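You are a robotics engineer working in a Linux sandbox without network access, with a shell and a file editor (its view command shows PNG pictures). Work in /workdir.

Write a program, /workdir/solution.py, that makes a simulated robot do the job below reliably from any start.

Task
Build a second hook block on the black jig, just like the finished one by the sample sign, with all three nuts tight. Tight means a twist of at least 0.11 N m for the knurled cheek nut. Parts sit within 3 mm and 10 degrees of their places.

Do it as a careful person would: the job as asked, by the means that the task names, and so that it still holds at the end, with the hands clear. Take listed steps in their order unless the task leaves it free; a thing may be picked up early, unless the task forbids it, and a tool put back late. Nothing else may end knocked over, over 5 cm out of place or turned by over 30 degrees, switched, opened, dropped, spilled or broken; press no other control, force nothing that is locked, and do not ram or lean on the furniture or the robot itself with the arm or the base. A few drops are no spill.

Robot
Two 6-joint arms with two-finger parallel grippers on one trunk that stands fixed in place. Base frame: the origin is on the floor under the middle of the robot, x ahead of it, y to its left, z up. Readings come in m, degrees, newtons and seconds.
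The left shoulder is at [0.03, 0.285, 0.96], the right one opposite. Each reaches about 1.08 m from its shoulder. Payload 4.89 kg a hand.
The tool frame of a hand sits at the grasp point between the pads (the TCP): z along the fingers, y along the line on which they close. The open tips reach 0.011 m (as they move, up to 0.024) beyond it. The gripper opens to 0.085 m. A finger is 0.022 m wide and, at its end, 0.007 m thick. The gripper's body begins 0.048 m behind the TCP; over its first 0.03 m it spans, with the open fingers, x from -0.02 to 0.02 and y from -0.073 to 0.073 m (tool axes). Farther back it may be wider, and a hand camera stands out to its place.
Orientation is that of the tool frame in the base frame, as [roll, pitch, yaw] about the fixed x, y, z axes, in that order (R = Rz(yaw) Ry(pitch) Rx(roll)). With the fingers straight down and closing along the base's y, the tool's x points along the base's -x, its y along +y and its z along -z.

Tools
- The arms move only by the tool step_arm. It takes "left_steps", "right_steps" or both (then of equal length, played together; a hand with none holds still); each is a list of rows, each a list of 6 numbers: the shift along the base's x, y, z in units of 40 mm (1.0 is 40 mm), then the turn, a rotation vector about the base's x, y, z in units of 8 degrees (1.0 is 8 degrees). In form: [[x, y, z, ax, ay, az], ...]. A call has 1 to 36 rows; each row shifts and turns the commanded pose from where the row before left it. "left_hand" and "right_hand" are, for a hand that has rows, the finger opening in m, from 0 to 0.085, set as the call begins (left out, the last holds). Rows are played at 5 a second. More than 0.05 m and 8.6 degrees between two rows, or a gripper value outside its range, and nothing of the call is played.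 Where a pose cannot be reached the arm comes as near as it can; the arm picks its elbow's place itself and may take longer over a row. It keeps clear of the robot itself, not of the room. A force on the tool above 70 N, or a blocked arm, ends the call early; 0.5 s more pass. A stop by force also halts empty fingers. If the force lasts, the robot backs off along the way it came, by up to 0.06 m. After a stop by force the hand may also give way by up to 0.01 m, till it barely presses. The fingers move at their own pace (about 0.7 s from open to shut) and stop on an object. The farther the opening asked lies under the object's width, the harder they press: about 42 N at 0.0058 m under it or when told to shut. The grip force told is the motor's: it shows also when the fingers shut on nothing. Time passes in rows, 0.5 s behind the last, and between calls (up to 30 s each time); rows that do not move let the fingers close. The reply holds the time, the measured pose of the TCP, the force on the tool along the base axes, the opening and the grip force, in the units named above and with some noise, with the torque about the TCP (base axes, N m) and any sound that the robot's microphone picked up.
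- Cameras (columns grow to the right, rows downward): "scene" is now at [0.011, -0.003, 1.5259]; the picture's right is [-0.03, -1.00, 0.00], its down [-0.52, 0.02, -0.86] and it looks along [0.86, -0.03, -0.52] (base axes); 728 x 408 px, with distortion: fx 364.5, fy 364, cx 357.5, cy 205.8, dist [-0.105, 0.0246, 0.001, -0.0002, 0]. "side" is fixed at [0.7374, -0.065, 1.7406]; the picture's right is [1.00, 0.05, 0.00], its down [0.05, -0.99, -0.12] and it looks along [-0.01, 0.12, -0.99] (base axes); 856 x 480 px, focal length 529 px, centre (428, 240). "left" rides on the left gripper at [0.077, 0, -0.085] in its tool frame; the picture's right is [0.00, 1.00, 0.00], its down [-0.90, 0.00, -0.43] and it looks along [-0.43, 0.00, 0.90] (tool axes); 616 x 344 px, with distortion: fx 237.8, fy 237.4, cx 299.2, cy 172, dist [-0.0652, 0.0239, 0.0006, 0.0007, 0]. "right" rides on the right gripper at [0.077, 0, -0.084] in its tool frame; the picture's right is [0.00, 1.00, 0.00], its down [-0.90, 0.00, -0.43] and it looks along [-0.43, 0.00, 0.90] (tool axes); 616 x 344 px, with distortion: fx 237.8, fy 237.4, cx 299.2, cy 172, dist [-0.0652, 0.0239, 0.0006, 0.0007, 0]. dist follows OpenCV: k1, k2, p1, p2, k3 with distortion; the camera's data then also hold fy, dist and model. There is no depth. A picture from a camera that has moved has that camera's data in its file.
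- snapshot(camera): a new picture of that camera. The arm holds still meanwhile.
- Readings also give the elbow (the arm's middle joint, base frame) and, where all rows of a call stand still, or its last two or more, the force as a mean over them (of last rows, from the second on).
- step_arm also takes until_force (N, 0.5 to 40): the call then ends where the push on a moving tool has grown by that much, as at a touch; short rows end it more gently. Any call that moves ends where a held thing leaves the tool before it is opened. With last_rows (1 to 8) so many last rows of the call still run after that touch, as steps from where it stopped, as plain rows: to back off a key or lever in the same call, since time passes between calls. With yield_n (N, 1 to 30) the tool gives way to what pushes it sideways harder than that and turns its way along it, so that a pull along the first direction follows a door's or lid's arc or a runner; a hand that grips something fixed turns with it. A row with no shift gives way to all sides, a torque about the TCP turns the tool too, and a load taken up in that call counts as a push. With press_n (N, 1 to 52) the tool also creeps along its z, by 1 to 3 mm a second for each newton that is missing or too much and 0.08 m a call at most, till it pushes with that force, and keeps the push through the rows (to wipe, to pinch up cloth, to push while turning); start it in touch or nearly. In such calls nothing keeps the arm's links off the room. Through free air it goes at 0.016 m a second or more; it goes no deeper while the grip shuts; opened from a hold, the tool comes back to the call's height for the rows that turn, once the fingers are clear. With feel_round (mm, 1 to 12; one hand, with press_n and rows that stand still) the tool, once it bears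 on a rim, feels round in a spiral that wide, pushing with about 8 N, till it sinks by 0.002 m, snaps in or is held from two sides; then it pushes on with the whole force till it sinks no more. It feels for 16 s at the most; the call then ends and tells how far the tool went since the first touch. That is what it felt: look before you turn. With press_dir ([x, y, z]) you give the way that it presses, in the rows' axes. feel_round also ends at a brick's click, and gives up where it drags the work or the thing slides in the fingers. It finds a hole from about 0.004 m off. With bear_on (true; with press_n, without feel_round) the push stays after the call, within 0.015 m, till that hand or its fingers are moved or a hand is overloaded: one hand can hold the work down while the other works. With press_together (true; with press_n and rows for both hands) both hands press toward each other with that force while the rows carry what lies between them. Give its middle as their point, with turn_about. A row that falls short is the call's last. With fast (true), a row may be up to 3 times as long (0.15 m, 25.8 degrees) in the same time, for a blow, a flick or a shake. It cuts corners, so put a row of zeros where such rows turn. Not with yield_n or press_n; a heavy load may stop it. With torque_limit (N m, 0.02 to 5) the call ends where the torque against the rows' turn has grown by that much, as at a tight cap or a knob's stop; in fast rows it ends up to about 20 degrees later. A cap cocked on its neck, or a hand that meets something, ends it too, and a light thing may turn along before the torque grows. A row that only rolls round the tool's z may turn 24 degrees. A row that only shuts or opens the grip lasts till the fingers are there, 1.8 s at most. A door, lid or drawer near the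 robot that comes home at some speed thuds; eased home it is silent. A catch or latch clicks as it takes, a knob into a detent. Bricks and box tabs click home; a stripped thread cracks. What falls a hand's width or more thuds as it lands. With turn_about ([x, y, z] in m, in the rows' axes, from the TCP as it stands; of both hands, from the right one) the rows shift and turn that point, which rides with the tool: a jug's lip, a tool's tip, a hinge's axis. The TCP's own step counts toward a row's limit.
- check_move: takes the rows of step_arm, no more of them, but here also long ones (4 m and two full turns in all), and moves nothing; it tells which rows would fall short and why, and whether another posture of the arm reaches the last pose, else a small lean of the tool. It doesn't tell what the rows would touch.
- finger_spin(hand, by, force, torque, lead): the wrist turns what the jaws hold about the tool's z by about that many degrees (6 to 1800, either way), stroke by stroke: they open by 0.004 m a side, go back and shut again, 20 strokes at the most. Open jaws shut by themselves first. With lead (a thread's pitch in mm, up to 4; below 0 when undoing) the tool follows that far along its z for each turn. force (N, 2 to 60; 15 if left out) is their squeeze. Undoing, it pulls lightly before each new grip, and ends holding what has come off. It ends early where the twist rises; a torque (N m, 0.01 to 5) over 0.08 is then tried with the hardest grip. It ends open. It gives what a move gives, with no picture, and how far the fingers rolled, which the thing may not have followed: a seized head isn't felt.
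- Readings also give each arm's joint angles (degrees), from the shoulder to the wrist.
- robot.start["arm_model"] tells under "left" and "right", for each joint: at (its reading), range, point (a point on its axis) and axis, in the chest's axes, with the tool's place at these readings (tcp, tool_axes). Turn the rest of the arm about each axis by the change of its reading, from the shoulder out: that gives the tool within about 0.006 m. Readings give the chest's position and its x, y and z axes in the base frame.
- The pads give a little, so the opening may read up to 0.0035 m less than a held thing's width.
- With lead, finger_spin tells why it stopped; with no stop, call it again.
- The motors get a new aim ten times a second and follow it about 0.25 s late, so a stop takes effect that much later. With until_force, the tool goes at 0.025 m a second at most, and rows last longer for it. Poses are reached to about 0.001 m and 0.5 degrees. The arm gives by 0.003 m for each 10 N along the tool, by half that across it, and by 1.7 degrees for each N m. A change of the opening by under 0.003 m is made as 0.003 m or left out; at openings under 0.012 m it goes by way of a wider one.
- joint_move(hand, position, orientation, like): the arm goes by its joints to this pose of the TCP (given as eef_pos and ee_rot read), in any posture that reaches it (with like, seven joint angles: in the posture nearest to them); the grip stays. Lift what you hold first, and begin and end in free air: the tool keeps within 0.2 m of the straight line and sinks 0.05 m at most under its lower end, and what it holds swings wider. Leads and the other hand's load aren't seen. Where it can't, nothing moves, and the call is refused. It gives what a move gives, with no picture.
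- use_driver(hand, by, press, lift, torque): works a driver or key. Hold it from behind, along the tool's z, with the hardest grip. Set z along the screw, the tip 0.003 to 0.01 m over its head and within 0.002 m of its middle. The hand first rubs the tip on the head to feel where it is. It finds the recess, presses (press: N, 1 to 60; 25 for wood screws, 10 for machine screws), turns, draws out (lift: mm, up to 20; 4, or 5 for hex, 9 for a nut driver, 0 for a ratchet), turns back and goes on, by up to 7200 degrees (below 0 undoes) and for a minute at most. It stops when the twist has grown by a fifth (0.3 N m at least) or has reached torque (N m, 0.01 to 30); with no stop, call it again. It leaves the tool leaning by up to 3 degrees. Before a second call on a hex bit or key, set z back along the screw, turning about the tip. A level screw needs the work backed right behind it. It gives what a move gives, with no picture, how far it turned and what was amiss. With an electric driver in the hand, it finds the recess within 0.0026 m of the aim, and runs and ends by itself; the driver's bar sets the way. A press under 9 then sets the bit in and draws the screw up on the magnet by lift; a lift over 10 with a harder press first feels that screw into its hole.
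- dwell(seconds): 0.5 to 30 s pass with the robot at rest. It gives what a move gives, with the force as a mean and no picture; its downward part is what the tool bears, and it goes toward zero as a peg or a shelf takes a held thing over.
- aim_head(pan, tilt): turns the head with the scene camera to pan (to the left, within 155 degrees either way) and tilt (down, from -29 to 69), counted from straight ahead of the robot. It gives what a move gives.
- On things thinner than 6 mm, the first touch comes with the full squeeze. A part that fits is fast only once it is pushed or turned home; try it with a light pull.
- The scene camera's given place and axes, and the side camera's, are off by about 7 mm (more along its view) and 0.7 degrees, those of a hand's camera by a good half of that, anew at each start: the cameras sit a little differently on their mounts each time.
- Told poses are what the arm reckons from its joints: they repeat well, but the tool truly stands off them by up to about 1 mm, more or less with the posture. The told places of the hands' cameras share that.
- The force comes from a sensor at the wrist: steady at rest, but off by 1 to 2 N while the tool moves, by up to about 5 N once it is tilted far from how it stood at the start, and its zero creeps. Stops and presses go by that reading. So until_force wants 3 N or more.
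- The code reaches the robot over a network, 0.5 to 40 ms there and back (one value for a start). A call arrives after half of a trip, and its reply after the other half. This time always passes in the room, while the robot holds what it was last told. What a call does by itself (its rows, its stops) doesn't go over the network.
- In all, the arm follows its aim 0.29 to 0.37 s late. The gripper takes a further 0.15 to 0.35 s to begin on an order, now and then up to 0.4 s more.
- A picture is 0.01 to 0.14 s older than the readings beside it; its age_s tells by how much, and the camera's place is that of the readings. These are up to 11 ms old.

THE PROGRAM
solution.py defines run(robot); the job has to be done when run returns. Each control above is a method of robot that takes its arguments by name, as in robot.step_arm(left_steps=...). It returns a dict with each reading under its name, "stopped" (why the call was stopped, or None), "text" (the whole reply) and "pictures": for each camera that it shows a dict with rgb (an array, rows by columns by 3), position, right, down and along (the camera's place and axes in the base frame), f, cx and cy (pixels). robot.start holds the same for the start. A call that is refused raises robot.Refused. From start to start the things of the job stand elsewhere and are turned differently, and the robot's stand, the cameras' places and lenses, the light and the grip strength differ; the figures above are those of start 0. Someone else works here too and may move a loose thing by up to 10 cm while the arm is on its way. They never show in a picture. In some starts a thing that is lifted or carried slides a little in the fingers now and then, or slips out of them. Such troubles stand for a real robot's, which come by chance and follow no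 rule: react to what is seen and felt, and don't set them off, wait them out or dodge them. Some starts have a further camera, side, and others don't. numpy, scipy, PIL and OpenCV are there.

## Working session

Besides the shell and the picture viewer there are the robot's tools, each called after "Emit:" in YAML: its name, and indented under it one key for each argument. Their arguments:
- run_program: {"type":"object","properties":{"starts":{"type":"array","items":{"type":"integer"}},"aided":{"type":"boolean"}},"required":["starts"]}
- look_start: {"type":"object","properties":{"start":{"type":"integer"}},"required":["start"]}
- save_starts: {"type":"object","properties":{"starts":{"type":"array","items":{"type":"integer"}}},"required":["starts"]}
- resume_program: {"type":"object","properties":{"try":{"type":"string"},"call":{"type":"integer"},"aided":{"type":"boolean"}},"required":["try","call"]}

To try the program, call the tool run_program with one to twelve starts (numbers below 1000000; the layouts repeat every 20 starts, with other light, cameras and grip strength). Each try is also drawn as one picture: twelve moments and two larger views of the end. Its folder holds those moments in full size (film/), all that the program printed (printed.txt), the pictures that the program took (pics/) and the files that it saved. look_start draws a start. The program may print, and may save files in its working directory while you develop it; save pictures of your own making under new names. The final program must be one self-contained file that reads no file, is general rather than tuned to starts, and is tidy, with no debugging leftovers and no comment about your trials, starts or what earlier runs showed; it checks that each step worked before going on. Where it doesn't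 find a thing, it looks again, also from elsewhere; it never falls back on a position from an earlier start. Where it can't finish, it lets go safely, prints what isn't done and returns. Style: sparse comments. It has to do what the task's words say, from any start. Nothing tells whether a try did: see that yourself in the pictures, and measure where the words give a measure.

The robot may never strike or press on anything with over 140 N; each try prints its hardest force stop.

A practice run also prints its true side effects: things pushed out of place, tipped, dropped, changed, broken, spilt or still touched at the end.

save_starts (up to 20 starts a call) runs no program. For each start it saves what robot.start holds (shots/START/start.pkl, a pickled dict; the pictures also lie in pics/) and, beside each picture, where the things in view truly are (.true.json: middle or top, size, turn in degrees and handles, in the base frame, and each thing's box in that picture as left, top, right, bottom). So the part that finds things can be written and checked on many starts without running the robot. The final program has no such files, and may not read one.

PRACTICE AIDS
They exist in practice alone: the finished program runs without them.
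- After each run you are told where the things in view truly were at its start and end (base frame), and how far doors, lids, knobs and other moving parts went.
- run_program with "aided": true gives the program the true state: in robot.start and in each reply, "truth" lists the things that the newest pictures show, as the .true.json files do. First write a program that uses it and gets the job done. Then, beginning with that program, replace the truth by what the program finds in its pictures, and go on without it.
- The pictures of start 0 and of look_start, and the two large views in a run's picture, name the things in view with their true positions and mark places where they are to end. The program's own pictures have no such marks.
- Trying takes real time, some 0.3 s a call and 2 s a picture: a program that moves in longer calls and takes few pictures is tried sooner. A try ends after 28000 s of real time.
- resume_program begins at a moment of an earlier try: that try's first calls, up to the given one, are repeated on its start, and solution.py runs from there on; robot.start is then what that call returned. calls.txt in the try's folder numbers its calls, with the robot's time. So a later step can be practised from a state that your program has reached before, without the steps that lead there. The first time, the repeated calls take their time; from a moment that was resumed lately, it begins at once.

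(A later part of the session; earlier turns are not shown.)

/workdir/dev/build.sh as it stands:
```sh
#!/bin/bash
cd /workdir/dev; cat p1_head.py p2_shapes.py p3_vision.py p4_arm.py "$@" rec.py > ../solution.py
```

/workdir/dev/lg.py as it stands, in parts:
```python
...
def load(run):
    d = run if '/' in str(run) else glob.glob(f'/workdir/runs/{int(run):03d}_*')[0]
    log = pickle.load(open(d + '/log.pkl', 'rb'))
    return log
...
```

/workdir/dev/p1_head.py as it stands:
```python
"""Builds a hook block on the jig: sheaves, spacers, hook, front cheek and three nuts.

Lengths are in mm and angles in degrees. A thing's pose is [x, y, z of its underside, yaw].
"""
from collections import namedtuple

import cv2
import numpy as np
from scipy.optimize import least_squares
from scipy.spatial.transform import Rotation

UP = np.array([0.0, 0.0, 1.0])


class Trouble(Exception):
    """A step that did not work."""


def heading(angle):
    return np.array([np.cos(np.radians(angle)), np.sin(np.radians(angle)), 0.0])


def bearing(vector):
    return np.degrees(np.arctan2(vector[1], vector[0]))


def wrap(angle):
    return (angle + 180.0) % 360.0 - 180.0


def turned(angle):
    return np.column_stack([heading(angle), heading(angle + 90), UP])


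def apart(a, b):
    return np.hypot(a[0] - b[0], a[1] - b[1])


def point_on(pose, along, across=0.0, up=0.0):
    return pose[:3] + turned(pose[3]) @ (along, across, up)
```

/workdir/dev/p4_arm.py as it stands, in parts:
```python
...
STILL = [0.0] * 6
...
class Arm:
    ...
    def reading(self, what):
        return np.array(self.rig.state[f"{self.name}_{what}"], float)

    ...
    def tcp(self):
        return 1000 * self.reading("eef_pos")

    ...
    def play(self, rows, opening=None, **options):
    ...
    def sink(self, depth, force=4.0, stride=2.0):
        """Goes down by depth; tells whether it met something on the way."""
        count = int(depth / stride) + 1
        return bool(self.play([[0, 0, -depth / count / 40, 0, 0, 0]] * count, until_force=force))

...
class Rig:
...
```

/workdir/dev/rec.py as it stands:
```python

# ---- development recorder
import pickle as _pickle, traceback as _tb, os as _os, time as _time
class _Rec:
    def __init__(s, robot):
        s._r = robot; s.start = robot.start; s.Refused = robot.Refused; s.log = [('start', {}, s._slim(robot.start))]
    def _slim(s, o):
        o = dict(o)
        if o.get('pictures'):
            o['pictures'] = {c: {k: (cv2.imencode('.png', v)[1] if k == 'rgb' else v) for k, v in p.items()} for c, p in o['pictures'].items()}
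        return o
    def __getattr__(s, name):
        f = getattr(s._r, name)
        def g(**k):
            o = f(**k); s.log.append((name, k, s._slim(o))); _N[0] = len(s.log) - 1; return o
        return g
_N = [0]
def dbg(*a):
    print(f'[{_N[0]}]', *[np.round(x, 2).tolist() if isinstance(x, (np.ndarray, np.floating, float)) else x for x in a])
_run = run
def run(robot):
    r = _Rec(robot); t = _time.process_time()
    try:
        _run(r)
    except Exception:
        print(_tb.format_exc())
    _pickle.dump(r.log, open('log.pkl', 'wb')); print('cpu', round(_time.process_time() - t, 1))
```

```bash
cd /workdir; cat > /tmp/b.py <<'E'
import sys; sys.path.insert(0,'dev')
from off import *
log=load(sys.argv[1])
s=dict(log[0][2])
C={a:[1000*np.array(s[a+'_eef_pos']),Rotation.from_euler('xyz',s[a+'_ee_rot'],degrees=True)] for a in('left','right')}
for i,(n,k,o) in enumerate(log):
    if n!='step_arm': continue
    for a in C:
        if a+'_steps' in k:
            rows=np.array(k[a+'_steps'])
            for r in rows:
                C[a][0]=C[a][0]+40*r[:3]; C[a][1]=Rotation.from_rotvec(8*r[3:],degrees=True)*C[a][1]
            p=1000*np.array(o[a+'_eef_pos']); R=Rotation.from_euler('xyz',o[a+'_ee_rot'],degrees=True)
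            print(i,a,len(rows),'row0',40*rows[0,:3],8*rows[0,3:],'| err',p-C[a][0],(R*C[a][1].inv()).as_rotvec(degrees=True),'STOP' if o['stopped'] else '')
            if o['stopped']: C[a][0][2]=p[2]
E
python3 /tmp/b.py 6
```

```text
1 right 8 row0 [-16.68 -33.23 -13.78] [-0.  0.  0.] | err [ 0.5  0.1 -0.4] [ 0. -0. -0.] 
2 left 12 row0 [ 13.61 -31.69 -19.49] [-0.03 -1.5  -2.61] | err [-0.13  0.2  -0.1 ] [-0.22 -0.01  0.04] 
4 left 12 row0 [-1.1  -1.57  0.02] [ 0.91  1.22 -7.01] | err [0.34 0.09 0.1 ] [-0.28  0.21  0.08] 
6 left 12 row0 [ 4.73 -0.07 -0.02] [ 0.02 -0.    7.  ] | err [-0.06 -0.79 -0.1 ] [ 0.02 -0.01 -0.02] 
8 left 12 row0 [-3.08  3.55  0.02] [-0.2   0.05  7.01] | err [-0.72 -1.15 -0.5 ] [-0.2  -0.05 -0.03] 
10 left 12 row0 [-1.37 -1.35  0.04] [ 0.16  0.12 -7.  ] | err [-1.07 -1.65 -0.8 ] [-0.02 -0.1  -0.03] 
12 left 17 row0 [-21.45  29.91  10.95] [-0.18  0.1   1.74] | err [-1.67 -1.65 -0.2 ] [ 0.02 -0.2  -0.13] 
13 right 15 row0 [ 25.5   24.2  -12.62] [ 0.01 -1.15  1.31] | err [-0.27  0.61 -0.29] [-0.03  0.1   0.28] 
15 right 12 row0 [ 0.3  -1.92  0.01] [-0.36  1.45 -7.03] | err [ 0.08  0.11 -0.18] [-0.1  -0.04 -0.04] 
17 right 12 row0 [ 4.5   3.4  -0.01] [ 0.08 -0.06  7.03] | err [ 0.1   0.58 -0.17] [-0.19 -0.16 -0.16] 
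19 right 12 row0 [-5.64  0.19 -0.  ] [0.19 0.07 7.01] | err [ 0.65  0.14 -0.06] [ 0.09 -0.13  0.13] 
21 right 12 row0 [-0.16 -1.95 -0.01] [-0.01 -0.1  -7.03] | err [-0.05 -0.23  0.25] [ 0.1  -0.07  0.11] 
23 right 11 row0 [-29.2  -14.64   3.81] [-0.19 -0.05 -6.87] | err [-0.14 -0.34 -0.47] [ 0.19 -0.05 -0.1 ] 
25 right 5 row0 [ 28.42 -28.15   0.24] [-0.12  0.02  0.07] | err [ 0.11 -0.1  -0.58] [-0.09 -0.05 -0.2 ] 
27 right 7 row0 [26.02 26.21  0.02] [ 0.17 -0.11  0.02] | err [-0.48  0.75 -0.2 ] [-0.09 -0.19 -0.31] 
29 right 5 row0 [-28.19  27.9   -0.13] [-0.05  0.09  0.04] | err [-0.2   0.45  0.28] [-0.02 -0.26  0.08] 
31 right 12 row0 [-18.93 -31.08  12.91] [-0.07  0.07  4.44] | err [ 0.2   0.45 -0.32] [ 0.07 -0.1  -0.12] 
32 left 14 row0 [ 26.94 -26.16 -10.84] [ 0.    0.01 -3.72] | err [-1.96 -2.68  0.38] [-0.12 -0.02  0.16] 
34 left 5 row0 [ 27.1  -27.08  -0.23] [ 0.05 -0.09 -0.1 ] | err [-2.25 -2.43  0.26] [-0.12  0.12 -0.05] 
36 left 7 row0 [13.74 30.2   0.02] [ 0.06 -0.08  0.04] | err [-1.73 -2.24  0.45] [-0.13  0.26 -0.26] 
38 left 4 row0 [-9.69 30.96 -0.09] [ 0.04 -0.11  0.1 ] | err [-2.45 -1.97  0.43] [-0.05 -0.09  0.03] 
40 left 6 row0 [ -1.66 -36.98 -10.69] [-0.19  0.23  7.37] | err [-2.43 -2.46  0.28] [-0.05  0.12  0.03] 
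42 left 3 row0 [-11.76  -2.43   0.15] [ 0.04 -0.22 -0.  ] | err [-1.97 -2.24  0.32] [-0.12 -0.17  0.03] 
43 left 14 row0 [-0.04 -0.02 -4.92] [0.01 0.02 0.  ] | err [-1.52 -2.31  0.67] [-0.27  0.07  0.04] 
44 left 3 row0 [-0.46  0.07 -0.35] [ 0.14 -0.24 -0.  ] | err [-1.96 -2.48  0.22] [ 0.02 -0.01  0.03] 
45 left 3 row0 [0.44 0.17 0.45] [-0.29  0.08  0.  ] | err [-1.4  -2.45  1.17] [-0.12 -0.17  0.03] 
46 left 3 row0 [-0.56 -0.03 -0.95] [0.15 0.17 0.  ] | err [-2.05 -2.53  1.02] [ 0.17 -0.25 -0.07] 
47 left 3 row0 [0.64 0.07 0.15] [-0.29  0.08  0.1 ] | err [-1.69 -2.2   0.67] [-0.05  0.12 -0.16] 
48 left 3 row0 [-0.36 -0.33  0.35] [ 0.21 -0.37  0.1 ] | err [-2.33 -2.07  1.31] [-0.19 -0.05 -0.26] 
49 left 3 row0 [ 0.64 -0.13 -0.65] [0.15 0.17 0.1 ] | err [-2.08 -1.95  0.86] [ 0.1  -0.13  0.14] 
51 left 13 row0 [ 0.    0.   -0.92] [0. 0. 0.] | err [-1.98 -1.85  6.26] [ 0.1  -0.13  0.14] STOP
52 left 3 row0 [ 0.19 -0.72  4.33] [-0.29  0.08 -0.4 ] | err [-1.96 -2.33 -0.33] [-0.15 -0.27  0.04] 
53 left 3 row0 [-0.01  0.48  0.33] [0.25 0.14 0.1 ] | err [-2.05 -1.91  0.14] [ 0.02 -0.01 -0.06] 
54 left 3 row0 [ 0.09 -0.42 -0.47] [-0.17 -0.26  0.1 ] | err [-2.23 -1.49 -0.29] [ 0.2   0.26 -0.16] 
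55 left 3 row0 [ 0.19 -0.42  0.43] [-0.17 -0.26  0.1 ] | err [-2.52 -1.87  0.29] [-0.07  0.02 -0.27] 
56 left 3 row0 [ 0.29  0.38 -0.57] [0.27 0.24 0.1 ] | err [-1.91 -1.55  0.16] [ 0.1  -0.13  0.13] 
57 left 3 row0 [-0.61 -0.32  0.13] [-0.17  0.15 -0.4 ] | err [-2.19 -1.53 -0.07] [0.27 0.14 0.03] 
58 left 2 row0 [0. 0. 0.] [0. 0. 0.] | err [-2.09 -2.13  0.13] [0.17 0.16 0.03] 
60 left 7 row0 [-0.03  0.01 12.4 ] [-0.02 -0.06 -0.  ] | err [-2.06 -2.06  0.03] [0.17 0.16 0.04] 
61 left 6 row0 [-19.36 -28.19   0.02] [ 0.   -0.    3.75] | err [-1.81 -1.6  -0.27] [-0.18 -0.1  -0.07] 
63 left 3 row0 [-1.96 32.98  0.3 ] [0.3 0.3 0.1] | err [-2.35 -1.58  0.04] [-0.08  0.1  -0.17] 
64 left 4 row0 [ 0.27 -0.01 -3.9 ] [-0.1  -0.1   0.05] | err [-2.2  -1.76 -0.16] [ 0.03 -0.2  -0.27] 
65 left 3 row0 [-0.16  0.18  0.2 ] [-0.1  0.3  0.1] | err [-1.94 -1.93 -0.36] [0.12 0.   0.13] 
66 left 3 row0 [-0.26  0.18  0.2 ] [-0.1 -0.2 -0.4] | err [-1.68 -2.11 -0.65] [0.22 0.2  0.03] 
67 left 3 row0 [-0.26  0.18  0.3 ] [-0.1 -0.2  0.1] | err [-2.52 -2.29 -0.05] [-0.18 -0.1  -0.07] 
68 left 3 row0 [ 0.84  0.18 -0.6 ] [0.4 0.3 0.1] | err [-2.27 -2.27 -0.35] [ 0.02  0.1  -0.17] 
69 left 3 row0 [-0.26 -0.02  0.3 ] [-0.2 -0.2  0.1] | err [-1.81 -2.15  0.05] [ 0.22  0.3  -0.27] 
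70 left 3 row0 [-0.46 -0.12 -0.4 ] [-0.2 -0.2  0.1] | err [-2.35 -2.03  0.06] [-0.08  0.    0.13] 
72 left 21 row0 [ 0.    0.   -1.93] [0. 0. 0.] | err [-2.25 -2.03 26.36] [-0.08  0.    0.13] STOP
```

```bash
cd /workdir; cat > /tmp/c.py <<'E'
import sys; sys.path.insert(0,'dev')
from off import *
for r in (6,7):
  log=load(r)
  for i,(n,k,o) in enumerate(log):
    if n!='step_arm' or 'left_steps' not in k: continue
    print(i,o['left_joint angles'],1000*np.array(o['left_eef_pos']),o['left_ee_rot'])
E
python3 /tmp/c.py
```

```text
2 [26.0, 51.0, 0.0, 63.7, 129.8, 89.8, 0.0] [761.  -72.4 855.8] [-179.8, 15.1, 154.0]
4 [27.3, 58.8, 0.0, 43.3, 102.1, 89.8, -68.8] [750.5 -88.2 856.2] [180.0, 0.2, 83.9]
6 [26.1, 68.7, 0.0, 23.6, 92.0, 90.2, -0.1] [797.4 -89.8 855.8] [179.8, -0.3, 153.8]
8 [24.8, 57.5, 0.0, 46.0, 103.6, 89.8, 68.7] [765.9 -54.7 855.6] [-179.8, -0.1, -136.1]
10 [26.2, 56.8, 0.0, 47.3, 104.3, 90.2, 0.1] [751.8 -68.7 855.7] [179.8, 0.2, 153.9]
12 [-14.9, -18.2, 0.0, 123.1, 105.1, 90.0, -15.1] [ 429.4  380.  1020.6] [180.0, 0.1, 179.9]
32 [17.2, 44.4, 0.0, 65.0, 109.3, 90.0, -27.3] [752.4  65.1 891.1] [-179.9, -0.1, 135.5]
34 [20.7, 65.3, 0.0, 25.4, 90.6, 90.0, -24.3] [833.4 -15.9 890.3] [-179.9, -0.1, 135.0]
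36 [10.0, 65.8, 0.0, 24.3, 90.0, 90.0, -35.0] [902.6 135.3 890.6] [-179.9, -0.1, 135.0]
38 [6.1, 56.3, 0.0, 43.1, 99.8, 90.1, -38.4] [882.5 197.5 890.4] [179.7, 0.2, 135.5]
40 [15.8, 68.5, 0.0, 25.2, 93.5, 89.9, 0.8] [875.9  49.1 847.5] [-179.9, -0.2, 165.0]
42 [16.2, 65.4, 0.0, 31.6, 97.3, 90.0, 1.2] [864.6  46.9 847.7] [180.0, 0.3, 165.0]
43 [16.2, 68.3, 0.0, 34.2, 102.4, 89.8, 1.1] [864.6  46.6 789. ] [-179.8, -0.2, 165.0]
44 [16.3, 68.1, 0.0, 34.9, 103.0, 90.3, 1.3] [863.7  46.5 788.2] [179.7, 0.0, 165.0]
45 [16.2, 68.0, 0.0, 35.0, 103.2, 89.9, 1.1] [864.7  46.7 789.6] [-179.9, 0.2, 165.0]
46 [16.3, 68.0, 0.0, 35.0, 103.1, 90.3, 1.3] [863.5  46.6 788.5] [179.7, 0.0, 164.9]
47 [16.1, 68.4, 0.0, 34.2, 102.4, 89.7, 1.0] [864.5  47.  788.3] [-179.7, -0.3, 164.9]
48 [16.2, 67.7, 0.0, 35.5, 103.5, 89.9, 1.1] [863.5  46.8 789.3] [-179.9, 0.2, 164.9]
49 [16.3, 68.2, 0.0, 34.7, 102.9, 90.3, 1.7] [864.4  46.8 788.2] [179.7, 0.0, 165.4]
51 [16.3, 68.6, 0.0, 34.8, 103.4, 90.3, 1.7] [864.5  46.9 781.6] [179.7, 0.0, 165.4]
52 [16.2, 68.3, 0.0, 35.0, 103.4, 89.8, 1.2] [864.7  45.7 785.6] [-179.8, 0.2, 164.9]
53 [16.2, 68.6, 0.0, 34.0, 102.3, 90.0, 1.2] [864.6  46.6 786.4] [179.9, -0.3, 164.9]
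54 [16.2, 68.7, 0.0, 34.1, 102.4, 90.0, 1.2] [864.5  46.6 785.5] [179.9, -0.3, 164.9]
55 [16.2, 68.1, 0.0, 35.3, 103.7, 89.8, 1.1] [864.4  45.8 786.5] [-179.8, 0.3, 164.9]
56 [16.3, 68.5, 0.0, 34.6, 103.2, 90.2, 1.7] [865.3  46.5 785.8] [179.8, 0.1, 165.4]
57 [16.2, 68.6, 0.0, 34.1, 102.4, 90.0, 1.2] [864.4  46.2 785.7] [179.9, -0.3, 164.9]
58 [16.3, 68.7, 0.0, 33.9, 102.3, 90.0, 1.2] [864.5  45.6 785.9] [-180.0, -0.3, 164.9]
60 [16.3, 65.8, 0.0, 30.7, 96.5, 90.0, 1.2] [864.4  45.7 847.8] [-180.0, 0.0, 164.9]
61 [24.9, 62.4, 0.0, 37.5, 100.3, 89.9, 24.8] [787.2 -66.6 847.6] [-179.7, 0.3, 179.8]
63 [23.0, 58.8, 0.0, 44.3, 102.9, 90.0, 22.9] [784.7 -33.6 848.2] [179.9, -0.2, 179.8]
64 [23.1, 59.1, 0.0, 45.2, 104.5, 90.2, 22.9] [785.4 -33.8 840.2] [179.9, 0.3, 179.8]
65 [23.0, 59.3, 0.0, 44.5, 103.6, 90.0, 23.3] [785.5 -33.8 840.2] [179.9, -0.2, -179.7]
66 [23.0, 59.4, 0.0, 44.5, 103.6, 90.0, 22.8] [785.5 -33.8 840.1] [179.9, -0.2, 179.8]
67 [23.0, 58.6, 0.0, 46.0, 105.0, 89.8, 22.8] [784.4 -33.8 841. ] [-179.6, 0.3, 179.8]
68 [23.0, 59.4, 0.0, 44.5, 103.6, 90.1, 22.8] [785.5 -33.6 840.1] [179.8, -0.2, 179.8]
69 [23.0, 59.3, 0.0, 44.4, 103.5, 90.1, 22.8] [785.7 -33.5 840.8] [179.8, -0.2, 179.8]
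70 [23.0, 58.7, 0.0, 45.9, 105.0, 89.9, 23.3] [784.7 -33.5 840.4] [-179.7, 0.3, -179.7]
72 [23.0, 59.4, 0.0, 46.7, 106.5, 89.9, 23.3] [784.8 -33.5 826.2] [-179.7, 0.3, -179.7]
1 [23.0, 59.4, 0.0, 46.7, 106.5, 89.9, 23.3] [784.6 -33.5 826.2] [-179.7, 0.3, -179.7]
2 [23.0, 59.4, 0.0, 46.8, 106.6, 89.9, 23.3] [784.6 -33.5 826.2] [-179.7, 0.3, -179.7]
3 [23.0, 59.4, 0.0, 46.8, 106.6, 89.9, 23.3] [784.6 -33.5 826.2] [-179.7, 0.3, -179.7]
4 [23.0, 59.4, 0.0, 46.8, 106.6, 89.9, 23.3] [784.7 -33.6 826.2] [-179.7, 0.4, -179.7]
5 [23.0, 59.4, 0.0, 46.8, 106.7, 89.9, 23.3] [784.7 -33.6 826.2] [-179.7, 0.4, -179.7]
6 [23.0, 59.4, 0.0, 46.8, 106.7, 89.9, 23.3] [784.8 -33.7 826.1] [-179.7, 0.4, -179.7]
7 [23.0, 59.4, 0.0, 46.8, 106.7, 89.9, 23.3] [784.9 -33.7 826.1] [-179.7, 0.4, -179.7]
8 [23.0, 59.4, 0.0, 46.7, 106.7, 89.9, 23.3] [785.  -33.8 826.1] [-179.7, 0.5, -179.7]
9 [23.0, 59.5, 0.0, 46.7, 106.7, 89.9, 23.3] [785.1 -33.9 826.1] [-179.7, 0.5, -179.7]
10 [22.9, 59.7, 0.0, 47.0, 107.1, 89.9, 23.3] [785.1 -32.9 820.8] [-179.7, 0.3, -179.7]
11 [22.9, 59.7, 0.0, 47.0, 107.1, 89.9, 23.3] [785.1 -32.9 820.8] [-179.7, 0.3, -179.7]
12 [23.0, 59.7, 0.0, 47.1, 107.3, 89.9, 23.3] [784.9 -33.4 820.1] [-179.7, 0.4, -179.7]
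13 [23.0, 59.7, 0.0, 47.1, 107.3, 89.9, 23.3] [784.9 -33.4 820.1] [-179.7, 0.4, -179.7]
14 [23.0, 59.8, 0.0, 47.0, 107.3, 89.9, 23.3] [785.  -33.3 819.1] [-179.7, 0.4, -179.7]
```

```bash
cd /workdir; cat > dev/ex4.py <<'E'
def run(robot):
    rig = Rig(robot); arm = rig.left
    def show(tag):
        dbg(tag, arm.tcp, arm.reading('ee_rot'), arm.reading('joint angles'))
    show('start')
    def go(tag, row, n=1):
        arm.play([list(np.array(row)/[40,40,40,8,8,8])]*n+[STILL]*2); show(tag)
    go('up', [0,0,10,0,0,0])
    for k in range(10): go('x+.25', [.25,0,0,0,0,0])
    for k in range(6): go('x-.25', [-.25,0,0,0,0,0])
    for k in range(8): go('y+.25', [0,.25,0,0,0,0])
    for k in range(8): go('ry+.125', [0,0,0,0,.125,0])
    for k in range(5): go('ry-.125', [0,0,0,0,-.125,0])
    for k in range(8): go('rz+.125', [0,0,0,0,0,.125])
    for k in range(5):
        go('x+10.25', [10.25,0,0,0,0,0]); go('x-10', [-10,0,0,0,0,0])
    for k in range(3): go('x 10*.23', [.23,0,0,0,0,0], 10)
E
dev/build.sh ex4.py
```

```text
(no output)
```

Emit:
resume_program:
  try: "006_start2"
  call: 63
  aided: true

```text
start 2: the program ran to its end; ended at 170 s after 59 calls; force stops 0; side effects: hb small is still touched; picture: runs/008_start2/film.png
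truly, at the start (base frame, m): small cream sheave middle [0.864, 0.046, 0.772], turned -130.0 degrees; large teal sheave middle [0.93, 0.079, 0.772], turned -91.0 degrees; hook spacer middle [0.95, 0.184, 0.764], turned 36.0 degrees; red hook middle [0.873, 0.143, 0.764], turned -19.0 degrees; hook spacer middle [0.94, 0.24, 0.764], turned -100.0 degrees; front cheek middle [0.743, 0.078, 0.77], turned -114.0 degrees; knurled cheek nut middle [0.646, -0.015, 0.765], turned 73.0 degrees; knurled cheek nut middle [0.676, -0.151, 0.765], turned -152.0 degrees; knurled cheek nut middle [0.55, -0.063, 0.765], turned -163.0 degrees; finished hook block middle [0.563, -0.222, 0.779], turned -135.0 degrees; cheek rest middle [0.741, 0.075, 0.764], turned -114.0 degrees; sample sign middle [0.615, -0.269, 0.773], turned -135.0 degrees; kitchen scale tare button middle [0.597, -0.371, 0.779], slid to -0.0 (shut 0.0, open 0.002); broken mainspring middle [0.709, -0.254, 0.764], turned -135.0 degrees; pinned back cheek middle [0.752, -0.068, 0.793], turned -135.0 degrees; iron assembly jig middle [0.752, -0.068, 0.769], turned -135.0 degrees
truly, at the end (base frame, m): small cream sheave middle [0.792, -0.032, 0.844], turned -115.0 degrees; large teal sheave middle [0.93, 0.079, 0.772], turned -91.0 degrees; hook spacer middle [0.95, 0.184, 0.764], turned 36.0 degrees; red hook middle [0.873, 0.143, 0.764], turned -19.0 degrees; hook spacer middle [0.94, 0.24, 0.764], turned -100.0 degrees; front cheek middle [0.743, 0.078, 0.77], turned -114.0 degrees; knurled cheek nut middle [0.646, -0.015, 0.765], turned 73.0 degrees; knurled cheek nut middle [0.676, -0.151, 0.765], turned -152.0 degrees; knurled cheek nut middle [0.55, -0.063, 0.765], turned -163.0 degrees; pinned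 back cheek middle [0.752, -0.068, 0.793], turned -135.0 degrees; iron assembly jig middle [0.752, -0.068, 0.769], turned -135.0 degrees; cheek rest middle [0.741, 0.075, 0.764], turned -114.0 degrees; tachometer spindle middle [0.9, -0.19, 0.77], turned to -0.0 degrees (shut 0.0, open 360.0); hand tachometer middle [0.834, -0.233, 0.772], turned 33.0 degrees; zero button middle [0.817, -0.244, 0.783], slid to -0.0 (shut 0.0, open 0.003); broken mainspring middle [0.709, -0.254, 0.764], turned -135.0 degrees
truly, parts that move: kitchen scale tare button slides from 0 (shut) to 2 (open) mm: -0 at the start, -0 to -0 on the way, -0 at the end; zero button slides from 0 (shut) to 3 (open) mm: -0 at the start, -0 to -0 on the way, -0 at the end; tachometer spindle turns from 0 (shut) to 360 (open) degrees: -0 at the start, -0 to -0 on the way, -0 at the end
6]
[35] ry-.125 [785.9, -31.8, 857.8] [180.0, -0.7, 179.8] [22.8, 58.7, 0.0, 43.0, 101.1, 89.7, 22.6]
[36] ry-.125 [785.9, -31.8, 857.8] [180.0, -0.7, 179.8] [22.8, 58.7, 0.0, 43.0, 101.1, 89.7, 22.6]
[37] ry-.125 [785.9, -31.8, 857.8] [180.0, -0.7, 179.8] [22.8, 58.7, 0.0, 43.0, 101.1, 89.7, 22.6]
[38] ry-.125 [785.9, -31.8, 857.8] [180.0, -0.7, 179.8] [22.8, 58.7, 0.0, 43.0, 101.1, 89.7, 22.6]
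[39] rz+.125 [785.9, -31.8, 857.8] [180.0, -0.7, 179.8] [22.8, 58.7, 0.0, 43.0, 101.1, 89.7, 22.6]
[40] rz+.125 [785.8, -31.9, 857.8] [179.9, -0.2, -179.7] [22.9, 58.4, 0.0, 43.7, 102.0, 90.0, 23.2]
[41] rz+.125 [785.8, -31.8, 857.8] [179.9, -0.2, -179.7] [22.9, 58.4, 0.0, 43.7, 102.0, 90.0, 23.2]
[42] rz+.125 [785.8, -31.8, 857.8] [179.9, -0.2, -179.7] [22.9, 58.4, 0.0, 43.7, 102.0, 90.0, 23.2]
[43] rz+.125 [785.8, -31.8, 857.8] [179.9, -0.2, -179.7] [22.9, 58.4, 0.0, 43.7, 102.0, 90.0, 23.2]
[44] rz+.125 [785.8, -31.8, 857.7] [179.9, -0.2, -179.2] [22.9, 58.4, 0.0, 43.7, 102.0, 90.0, 23.7]
[45] rz+.125 [785.8, -31.8, 857.7] [179.9, -0.2, -179.2] [22.9, 58.4, 0.0, 43.7, 102.0, 90.0, 23.7]
[46] rz+.125 [785.8, -31.8, 857.7] [179.9, -0.2, -179.2] [22.9, 58.4, 0.0, 43.7, 102.0, 90.0, 23.7]
[47] x+10.25 [795.4, -32.0, 857.7] [179.9, -0.2, -179.2] [22.6, 60.0, 0.0, 40.6, 100.4, 90.0, 23.5]
[48] x-10 [785.7, -32.1, 857.8] [-180.0, -0.2, -179.2] [22.9, 58.4, 0.0, 43.7, 101.9, 90.0, 23.7]
[49] x+10.25 [796.0, -32.6, 858.1] [-180.0, -0.2, -179.2] [22.7, 60.2, 0.0, 40.3, 100.3, 90.0, 23.5]
[50] x-10 [785.8, -32.2, 857.9] [-180.0, -0.2, -179.2] [22.9, 58.4, 0.0, 43.6, 101.9, 90.0, 23.7]
[51] x+10.25 [796.2, -32.3, 858.3] [179.9, -0.2, -179.2] [22.6, 60.2, 0.0, 40.2, 100.2, 90.0, 23.5]
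[52] x-10 [786.4, -32.3, 858.2] [-180.0, -0.2, -179.2] [22.9, 58.5, 0.0, 43.5, 101.8, 90.0, 23.7]
[53] x+10.25 [796.6, -32.1, 858.3] [179.9, -0.2, -179.2] [22.6, 60.2, 0.0, 40.2, 100.2, 90.0, 23.5]
[54] x-10 [786.7, -31.8, 858.2] [-180.0, -0.2, -179.2] [22.9, 58.5, 0.0, 43.4, 101.8, 90.0, 23.7]
[55] x+10.25 [796.1, -32.2, 858.2] [179.9, -0.2, -179.2] [22.6, 60.1, 0.0, 40.3, 100.3, 90.0, 23.5]
[56] x-10 [786.4, -31.9, 858.0] [-180.0, -0.2, -179.2] [22.9, 58.5, 0.0, 43.6, 101.9, 90.0, 23.7]
[57] x 10*.23 [788.4, -32.7, 858.0] [179.9, -0.2, -179.2] [22.8, 58.9, 0.0, 42.7, 101.4, 90.0, 23.7]
[58] x 10*.23 [790.5, -32.2, 858.0] [179.9, -0.2, -179.2] [22.8, 59.2, 0.0, 42.1, 101.2, 90.0, 23.6]
[59] x 10*.23 [792.6, -32.1, 858.0] [179.9, -0.2, -179.2] [22.7, 59.5, 0.0, 41.5, 100.9, 90.0, 23.6]
cpu 0.1
```

```bash
cd /workdir; head -40 runs/008_start2/printed.txt
```

```text
[0] start [784.7, -33.8, 848.3] [179.9, -0.2, 179.8] [23.0, 58.8, 0.0, 44.3, 102.9, 90.0, 22.9]
[1] up [784.6, -33.8, 858.1] [179.9, -0.2, 179.8] [23.0, 58.4, 0.0, 43.7, 101.9, 90.0, 22.9]
[2] x+.25 [784.6, -33.8, 858.0] [179.9, -0.2, 179.8] [23.0, 58.4, 0.0, 43.7, 101.9, 90.0, 22.9]
[3] x+.25 [785.6, -33.6, 858.1] [179.9, -0.2, 179.8] [23.0, 58.6, 0.0, 43.4, 101.8, 90.0, 22.8]
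[4] x+.25 [785.6, -33.6, 858.2] [179.9, -0.2, 179.8] [23.0, 58.6, 0.0, 43.4, 101.8, 90.0, 22.8]
[5] x+.25 [785.6, -33.6, 858.2] [179.9, -0.2, 179.8] [23.0, 58.6, 0.0, 43.4, 101.8, 90.0, 22.8]
[6] x+.25 [785.6, -33.6, 858.2] [179.9, -0.2, 179.8] [23.0, 58.6, 0.0, 43.4, 101.8, 90.0, 22.8]
[7] x+.25 [785.6, -33.6, 858.2] [179.9, -0.2, 179.8] [23.0, 58.6, 0.0, 43.4, 101.8, 90.0, 22.8]
[8] x+.25 [786.3, -33.8, 858.1] [179.9, -0.2, 179.8] [23.0, 58.7, 0.0, 43.2, 101.7, 90.0, 22.8]
[9] x+.25 [786.3, -33.7, 858.1] [179.9, -0.2, 179.8] [23.0, 58.7, 0.0, 43.2, 101.7, 90.0, 22.8]
[10] x+.25 [786.3, -33.7, 858.1] [179.9, -0.2, 179.8] [23.0, 58.7, 0.0, 43.2, 101.7, 90.0, 22.8]
[11] x+.25 [787.0, -33.8, 858.1] [179.9, -0.2, 179.8] [23.0, 58.8, 0.0, 43.0, 101.6, 90.0, 22.8]
[12] x-.25 [787.0, -33.7, 858.1] [179.9, -0.2, 179.8] [23.0, 58.8, 0.0, 43.0, 101.6, 90.0, 22.8]
[13] x-.25 [787.0, -33.7, 858.1] [179.9, -0.2, 179.8] [23.0, 58.8, 0.0, 43.0, 101.6, 90.0, 22.8]
[14] x-.25 [786.0, -34.0, 858.2] [179.9, -0.2, 179.8] [23.0, 58.6, 0.0, 43.3, 101.7, 90.0, 22.8]
[15] x-.25 [786.0, -33.9, 858.1] [179.9, -0.2, 179.8] [23.0, 58.6, 0.0, 43.3, 101.7, 90.0, 22.8]
[16] x-.25 [786.0, -33.9, 858.1] [179.9, -0.2, 179.8] [23.0, 58.6, 0.0, 43.3, 101.7, 90.0, 22.8]
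[17] x-.25 [786.0, -33.9, 858.1] [179.9, -0.2, 179.8] [23.0, 58.6, 0.0, 43.3, 101.7, 90.0, 22.8]
[18] y+.25 [785.9, -33.9, 858.1] [179.9, -0.2, 179.8] [23.0, 58.6, 0.0, 43.3, 101.7, 90.0, 22.8]
[19] y+.25 [785.9, -33.9, 858.1] [179.9, -0.2, 179.8] [23.0, 58.6, 0.0, 43.3, 101.7, 90.0, 22.8]
[20] y+.25 [785.9, -32.7, 857.9] [179.9, -0.2, 179.8] [22.9, 58.5, 0.0, 43.5, 101.8, 90.0, 22.8]
[21] y+.25 [785.9, -32.7, 857.9] [179.9, -0.2, 179.8] [22.9, 58.5, 0.0, 43.5, 101.8, 90.0, 22.8]
[22] y+.25 [785.9, -32.7, 857.9] [179.9, -0.2, 179.8] [22.9, 58.5, 0.0, 43.5, 101.8, 90.0, 22.8]
[23] y+.25 [785.9, -32.7, 857.9] [179.9, -0.2, 179.8] [22.9, 58.5, 0.0, 43.5, 101.8, 90.0, 22.8]
[24] y+.25 [785.9, -32.7, 857.9] [179.9, -0.2, 179.8] [22.9, 58.5, 0.0, 43.5, 101.8, 90.0, 22.8]
[25] y+.25 [785.8, -31.8, 857.9] [179.9, -0.2, 179.8] [22.9, 58.4, 0.0, 43.7, 101.9, 90.0, 22.7]
[26] ry+.125 [785.8, -31.8, 857.8] [179.9, -0.2, 179.8] [22.9, 58.4, 0.0, 43.7, 101.9, 90.0, 22.7]
[27] ry+.125 [785.8, -31.8, 857.8] [179.9, -0.2, 179.8] [22.9, 58.4, 0.0, 43.7, 101.9, 90.0, 22.7]
[28] ry+.125 [785.8, -31.8, 857.9] [179.9, -0.2, 179.8] [22.9, 58.4, 0.0, 43.7, 101.9, 90.0, 22.7]
[29] ry+.125 [785.9, -31.8, 857.7] [180.0, -0.7, 179.8] [22.8, 58.7, 0.0, 43.0, 101.1, 89.7, 22.6]
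[30] ry+.125 [785.9, -31.8, 857.8] [180.0, -0.7, 179.8] [22.8, 58.7, 0.0, 43.0, 101.1, 89.7, 22.6]
[31] ry+.125 [785.9, -31.8, 857.8] [180.0, -0.7, 179.8] [22.8, 58.7, 0.0, 43.0, 101.1, 89.7, 22.6]
[32] ry+.125 [785.9, -31.8, 857.8] [180.0, -0.7, 179.8] [22.8, 58.7, 0.0, 43.0, 101.1, 89.7, 22.6]
[33] ry+.125 [785.9, -31.8, 857.8] [180.0, -0.7, 179.8] [22.8, 58.7, 0.0, 43.0, 101.1, 89.7, 22.6]
[34] ry-.125 [785.9, -31.8, 857.8] [180.0, -0.7, 179.8] [22.8, 58.7, 0.0, 43.0, 101.1, 89.7, 22.6]
[35] ry-.125 [785.9, -31.8, 857.8] [180.0, -0.7, 179.8] [22.8, 58.7, 0.0, 43.0, 101.1, 89.7, 22.6]
[36] ry-.125 [785.9, -31.8, 857.8] [180.0, -0.7, 179.8] [22.8, 58.7, 0.0, 43.0, 101.1, 89.7, 22.6]
[37] ry-.125 [785.9, -31.8, 857.8] [180.0, -0.7, 179.8] [22.8, 58.7, 0.0, 43.0, 101.1, 89.7, 22.6]
[38] ry-.125 [785.9, -31.8, 857.8] [180.0, -0.7, 179.8] [22.8, 58.7, 0.0, 43.0, 101.1, 89.7, 22.6]
[39] rz+.125 [785.9, -31.8, 857.8] [180.0, -0.7, 179.8] [22.8, 58.7, 0.0, 43.0, 101.1, 89.7, 22.6]
```

```bash
cd /workdir; cat > dev/ex4.py <<'E'
def run(robot):
    rig = Rig(robot); arm = rig.left
    def show(tag):
        dbg(tag, arm.tcp, arm.reading('ee_rot'), arm.reading('wrist_force'))
    def go(row):
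        arm.play([list(np.array(row)/[40,40,40,8,8,8])]+[STILL]*2)
    show('start')
    go([0,0,-9,0,0,0])
    at = np.zeros(2)
    for d in [(0,0),(1,0),(2,0),(3,0),(-1,0),(1,1),(1,2),(1,-1),(1,-2),(2,1),(2,-1),(0,1),(0,-1)]:
        go([*(d-at),0,0,0,0]); at=np.array(d,float)
        z=arm.tcp[2]; p=arm.tcp; f=arm.reading('wrist_force')
        hit=arm.sink(13,3,1)
        dbg(d, p, f, hit, arm.tcp, arm.reading('wrist_force'))
        go([0,0,z-arm.tcp[2],0,0,0])
E
dev/build.sh ex4.py
```

```text
(no output)
```

Emit:
resume_program:
  try: "006_start2"
  call: 70
  aided: true

```text
start 2: the program ran to its end; ended at 167 s after 40 calls; force stops 0; side effects: hb small is still touched; picture: runs/009_start2/film.png
truly, at the start (base frame, m): small cream sheave middle [0.864, 0.046, 0.772], turned -130.0 degrees; large teal sheave middle [0.93, 0.079, 0.772], turned -91.0 degrees; hook spacer middle [0.95, 0.184, 0.764], turned 36.0 degrees; red hook middle [0.873, 0.143, 0.764], turned -19.0 degrees; hook spacer middle [0.94, 0.24, 0.764], turned -100.0 degrees; front cheek middle [0.743, 0.078, 0.77], turned -114.0 degrees; knurled cheek nut middle [0.646, -0.015, 0.765], turned 73.0 degrees; knurled cheek nut middle [0.676, -0.151, 0.765], turned -152.0 degrees; knurled cheek nut middle [0.55, -0.063, 0.765], turned -163.0 degrees; finished hook block middle [0.563, -0.222, 0.779], turned -135.0 degrees; cheek rest middle [0.741, 0.075, 0.764], turned -114.0 degrees; sample sign middle [0.615, -0.269, 0.773], turned -135.0 degrees; kitchen scale tare button middle [0.597, -0.371, 0.779], slid to -0.0 (shut 0.0, open 0.002); broken mainspring middle [0.709, -0.254, 0.764], turned -135.0 degrees; pinned back cheek middle [0.752,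 -0.068, 0.793], turned -135.0 degrees; iron assembly jig middle [0.752, -0.068, 0.769], turned -135.0 degrees
truly, at the end (base frame, m): small cream sheave middle [0.784, -0.034, 0.816], turned -115.0 degrees; large teal sheave middle [0.93, 0.079, 0.772], turned -91.0 degrees; hook spacer middle [0.95, 0.184, 0.764], turned 36.0 degrees; red hook middle [0.873, 0.143, 0.764], turned -19.0 degrees; hook spacer middle [0.94, 0.24, 0.764], turned -100.0 degrees; front cheek middle [0.743, 0.078, 0.77], turned -114.0 degrees; knurled cheek nut middle [0.646, -0.015, 0.765], turned 73.0 degrees; knurled cheek nut middle [0.676, -0.151, 0.765], turned -152.0 degrees; knurled cheek nut middle [0.55, -0.063, 0.765], turned -163.0 degrees; pinned back cheek middle [0.752, -0.068, 0.793], turned -134.0 degrees; iron assembly jig middle [0.752, -0.068, 0.769], turned -135.0 degrees; cheek rest middle [0.741, 0.075, 0.764], turned -114.0 degrees; tachometer spindle middle [0.9, -0.19, 0.77], turned to -0.0 degrees (shut 0.0, open 360.0); tachometer pointer middle [0.855, -0.224, 0.781], turned to 0.0 degrees (shut 0.0, open 270.0); hand tachometer middle [0.834, -0.233, 0.772], turned 33.0 degrees; zero button middle [0.817, -0.244, 0.783], slid to -0.0 (shut 0.0, open 0.003)
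truly, parts that move: kitchen scale tare button slides from 0 (shut) to 2 (open) mm: -0 at the start, -0 to -0 on the way, -0 at the end; tachometer spindle turns from 0 (shut) to 360 (open) degrees: -0 at the start, -0 to -0 on the way, -0 at the end; tachometer pointer turns from 0 (shut) to 270 (open) degrees: 0 at the start, 0 to 0 on the way, 0 at the end; zero button slides from 0 (shut) to 3 (open) mm: -0 at the start, -0 to -0 on the way, -0 at the end
[0] start [784.7, -33.6, 840.4] [-179.7, 0.3, -179.7] [0.7, -0.1, -0.7]
[3] (0, 0) [784.8, -33.5, 831.0] [0.4, 0.2, -0.7] True [784.7, -33.4, 826.2] [0.7, -0.4, 0.9]
[6] (1, 0) [785.9, -33.4, 830.5] [0.7, -0.5, -0.5] False [785.8, -33.5, 817.7] [0.4, -0.9, 0.3]
[9] (2, 0) [787.1, -33.4, 830.8] [0.0, 0.2, -1.2] False [786.9, -33.2, 818.4] [0.7, -0.2, -0.1]
[12] (3, 0) [787.7, -33.0, 830.3] [-0.4, 0.0, -0.2] False [787.4, -33.1, 818.1] [0.8, -0.4, 0.5]
[15] (-1, 0) [783.8, -33.4, 830.4] [1.2, -0.2, -0.5] True [783.8, -33.3, 826.2] [0.9, -0.7, 0.6]
[18] (1, 1) [786.0, -32.2, 829.8] [0.0, -0.6, 0.2] True [785.8, -32.1, 826.2] [-0.1, -0.4, 0.4]
[21] (1, 2) [785.9, -31.1, 829.6] [-0.2, -1.5, -0.2] True [785.9, -31.4, 826.4] [0.5, -0.3, -0.1]
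[24] (1, -1) [785.5, -34.6, 829.1] [-0.2, 0.3, -0.6] False [785.6, -34.1, 817.0] [0.0, 0.0, 0.3]
[27] (1, -2) [785.9, -35.3, 828.5] [0.2, -0.5, -0.8] True [785.9, -34.4, 823.8] [0.3, -0.5, 0.0]
[30] (2, 1) [786.8, -32.3, 828.9] [0.0, -0.7, -0.5] True [786.6, -32.3, 826.3] [-0.1, -1.0, 0.6]
[33] (2, -1) [786.7, -34.4, 828.7] [0.4, -0.3, -0.1] False [786.8, -34.2, 815.9] [-0.1, 0.3, 0.3]
[36] (0, 1) [784.5, -32.0, 829.1] [0.6, 0.1, -0.5] True [785.0, -32.1, 826.1] [0.4, 0.4, 0.2]
[39] (0, -1) [784.9, -34.2, 829.0] [0.0, 0.2, -0.2] True [785.1, -33.7, 821.7] [1.2, 0.1, -0.4]
cpu 0.1
```

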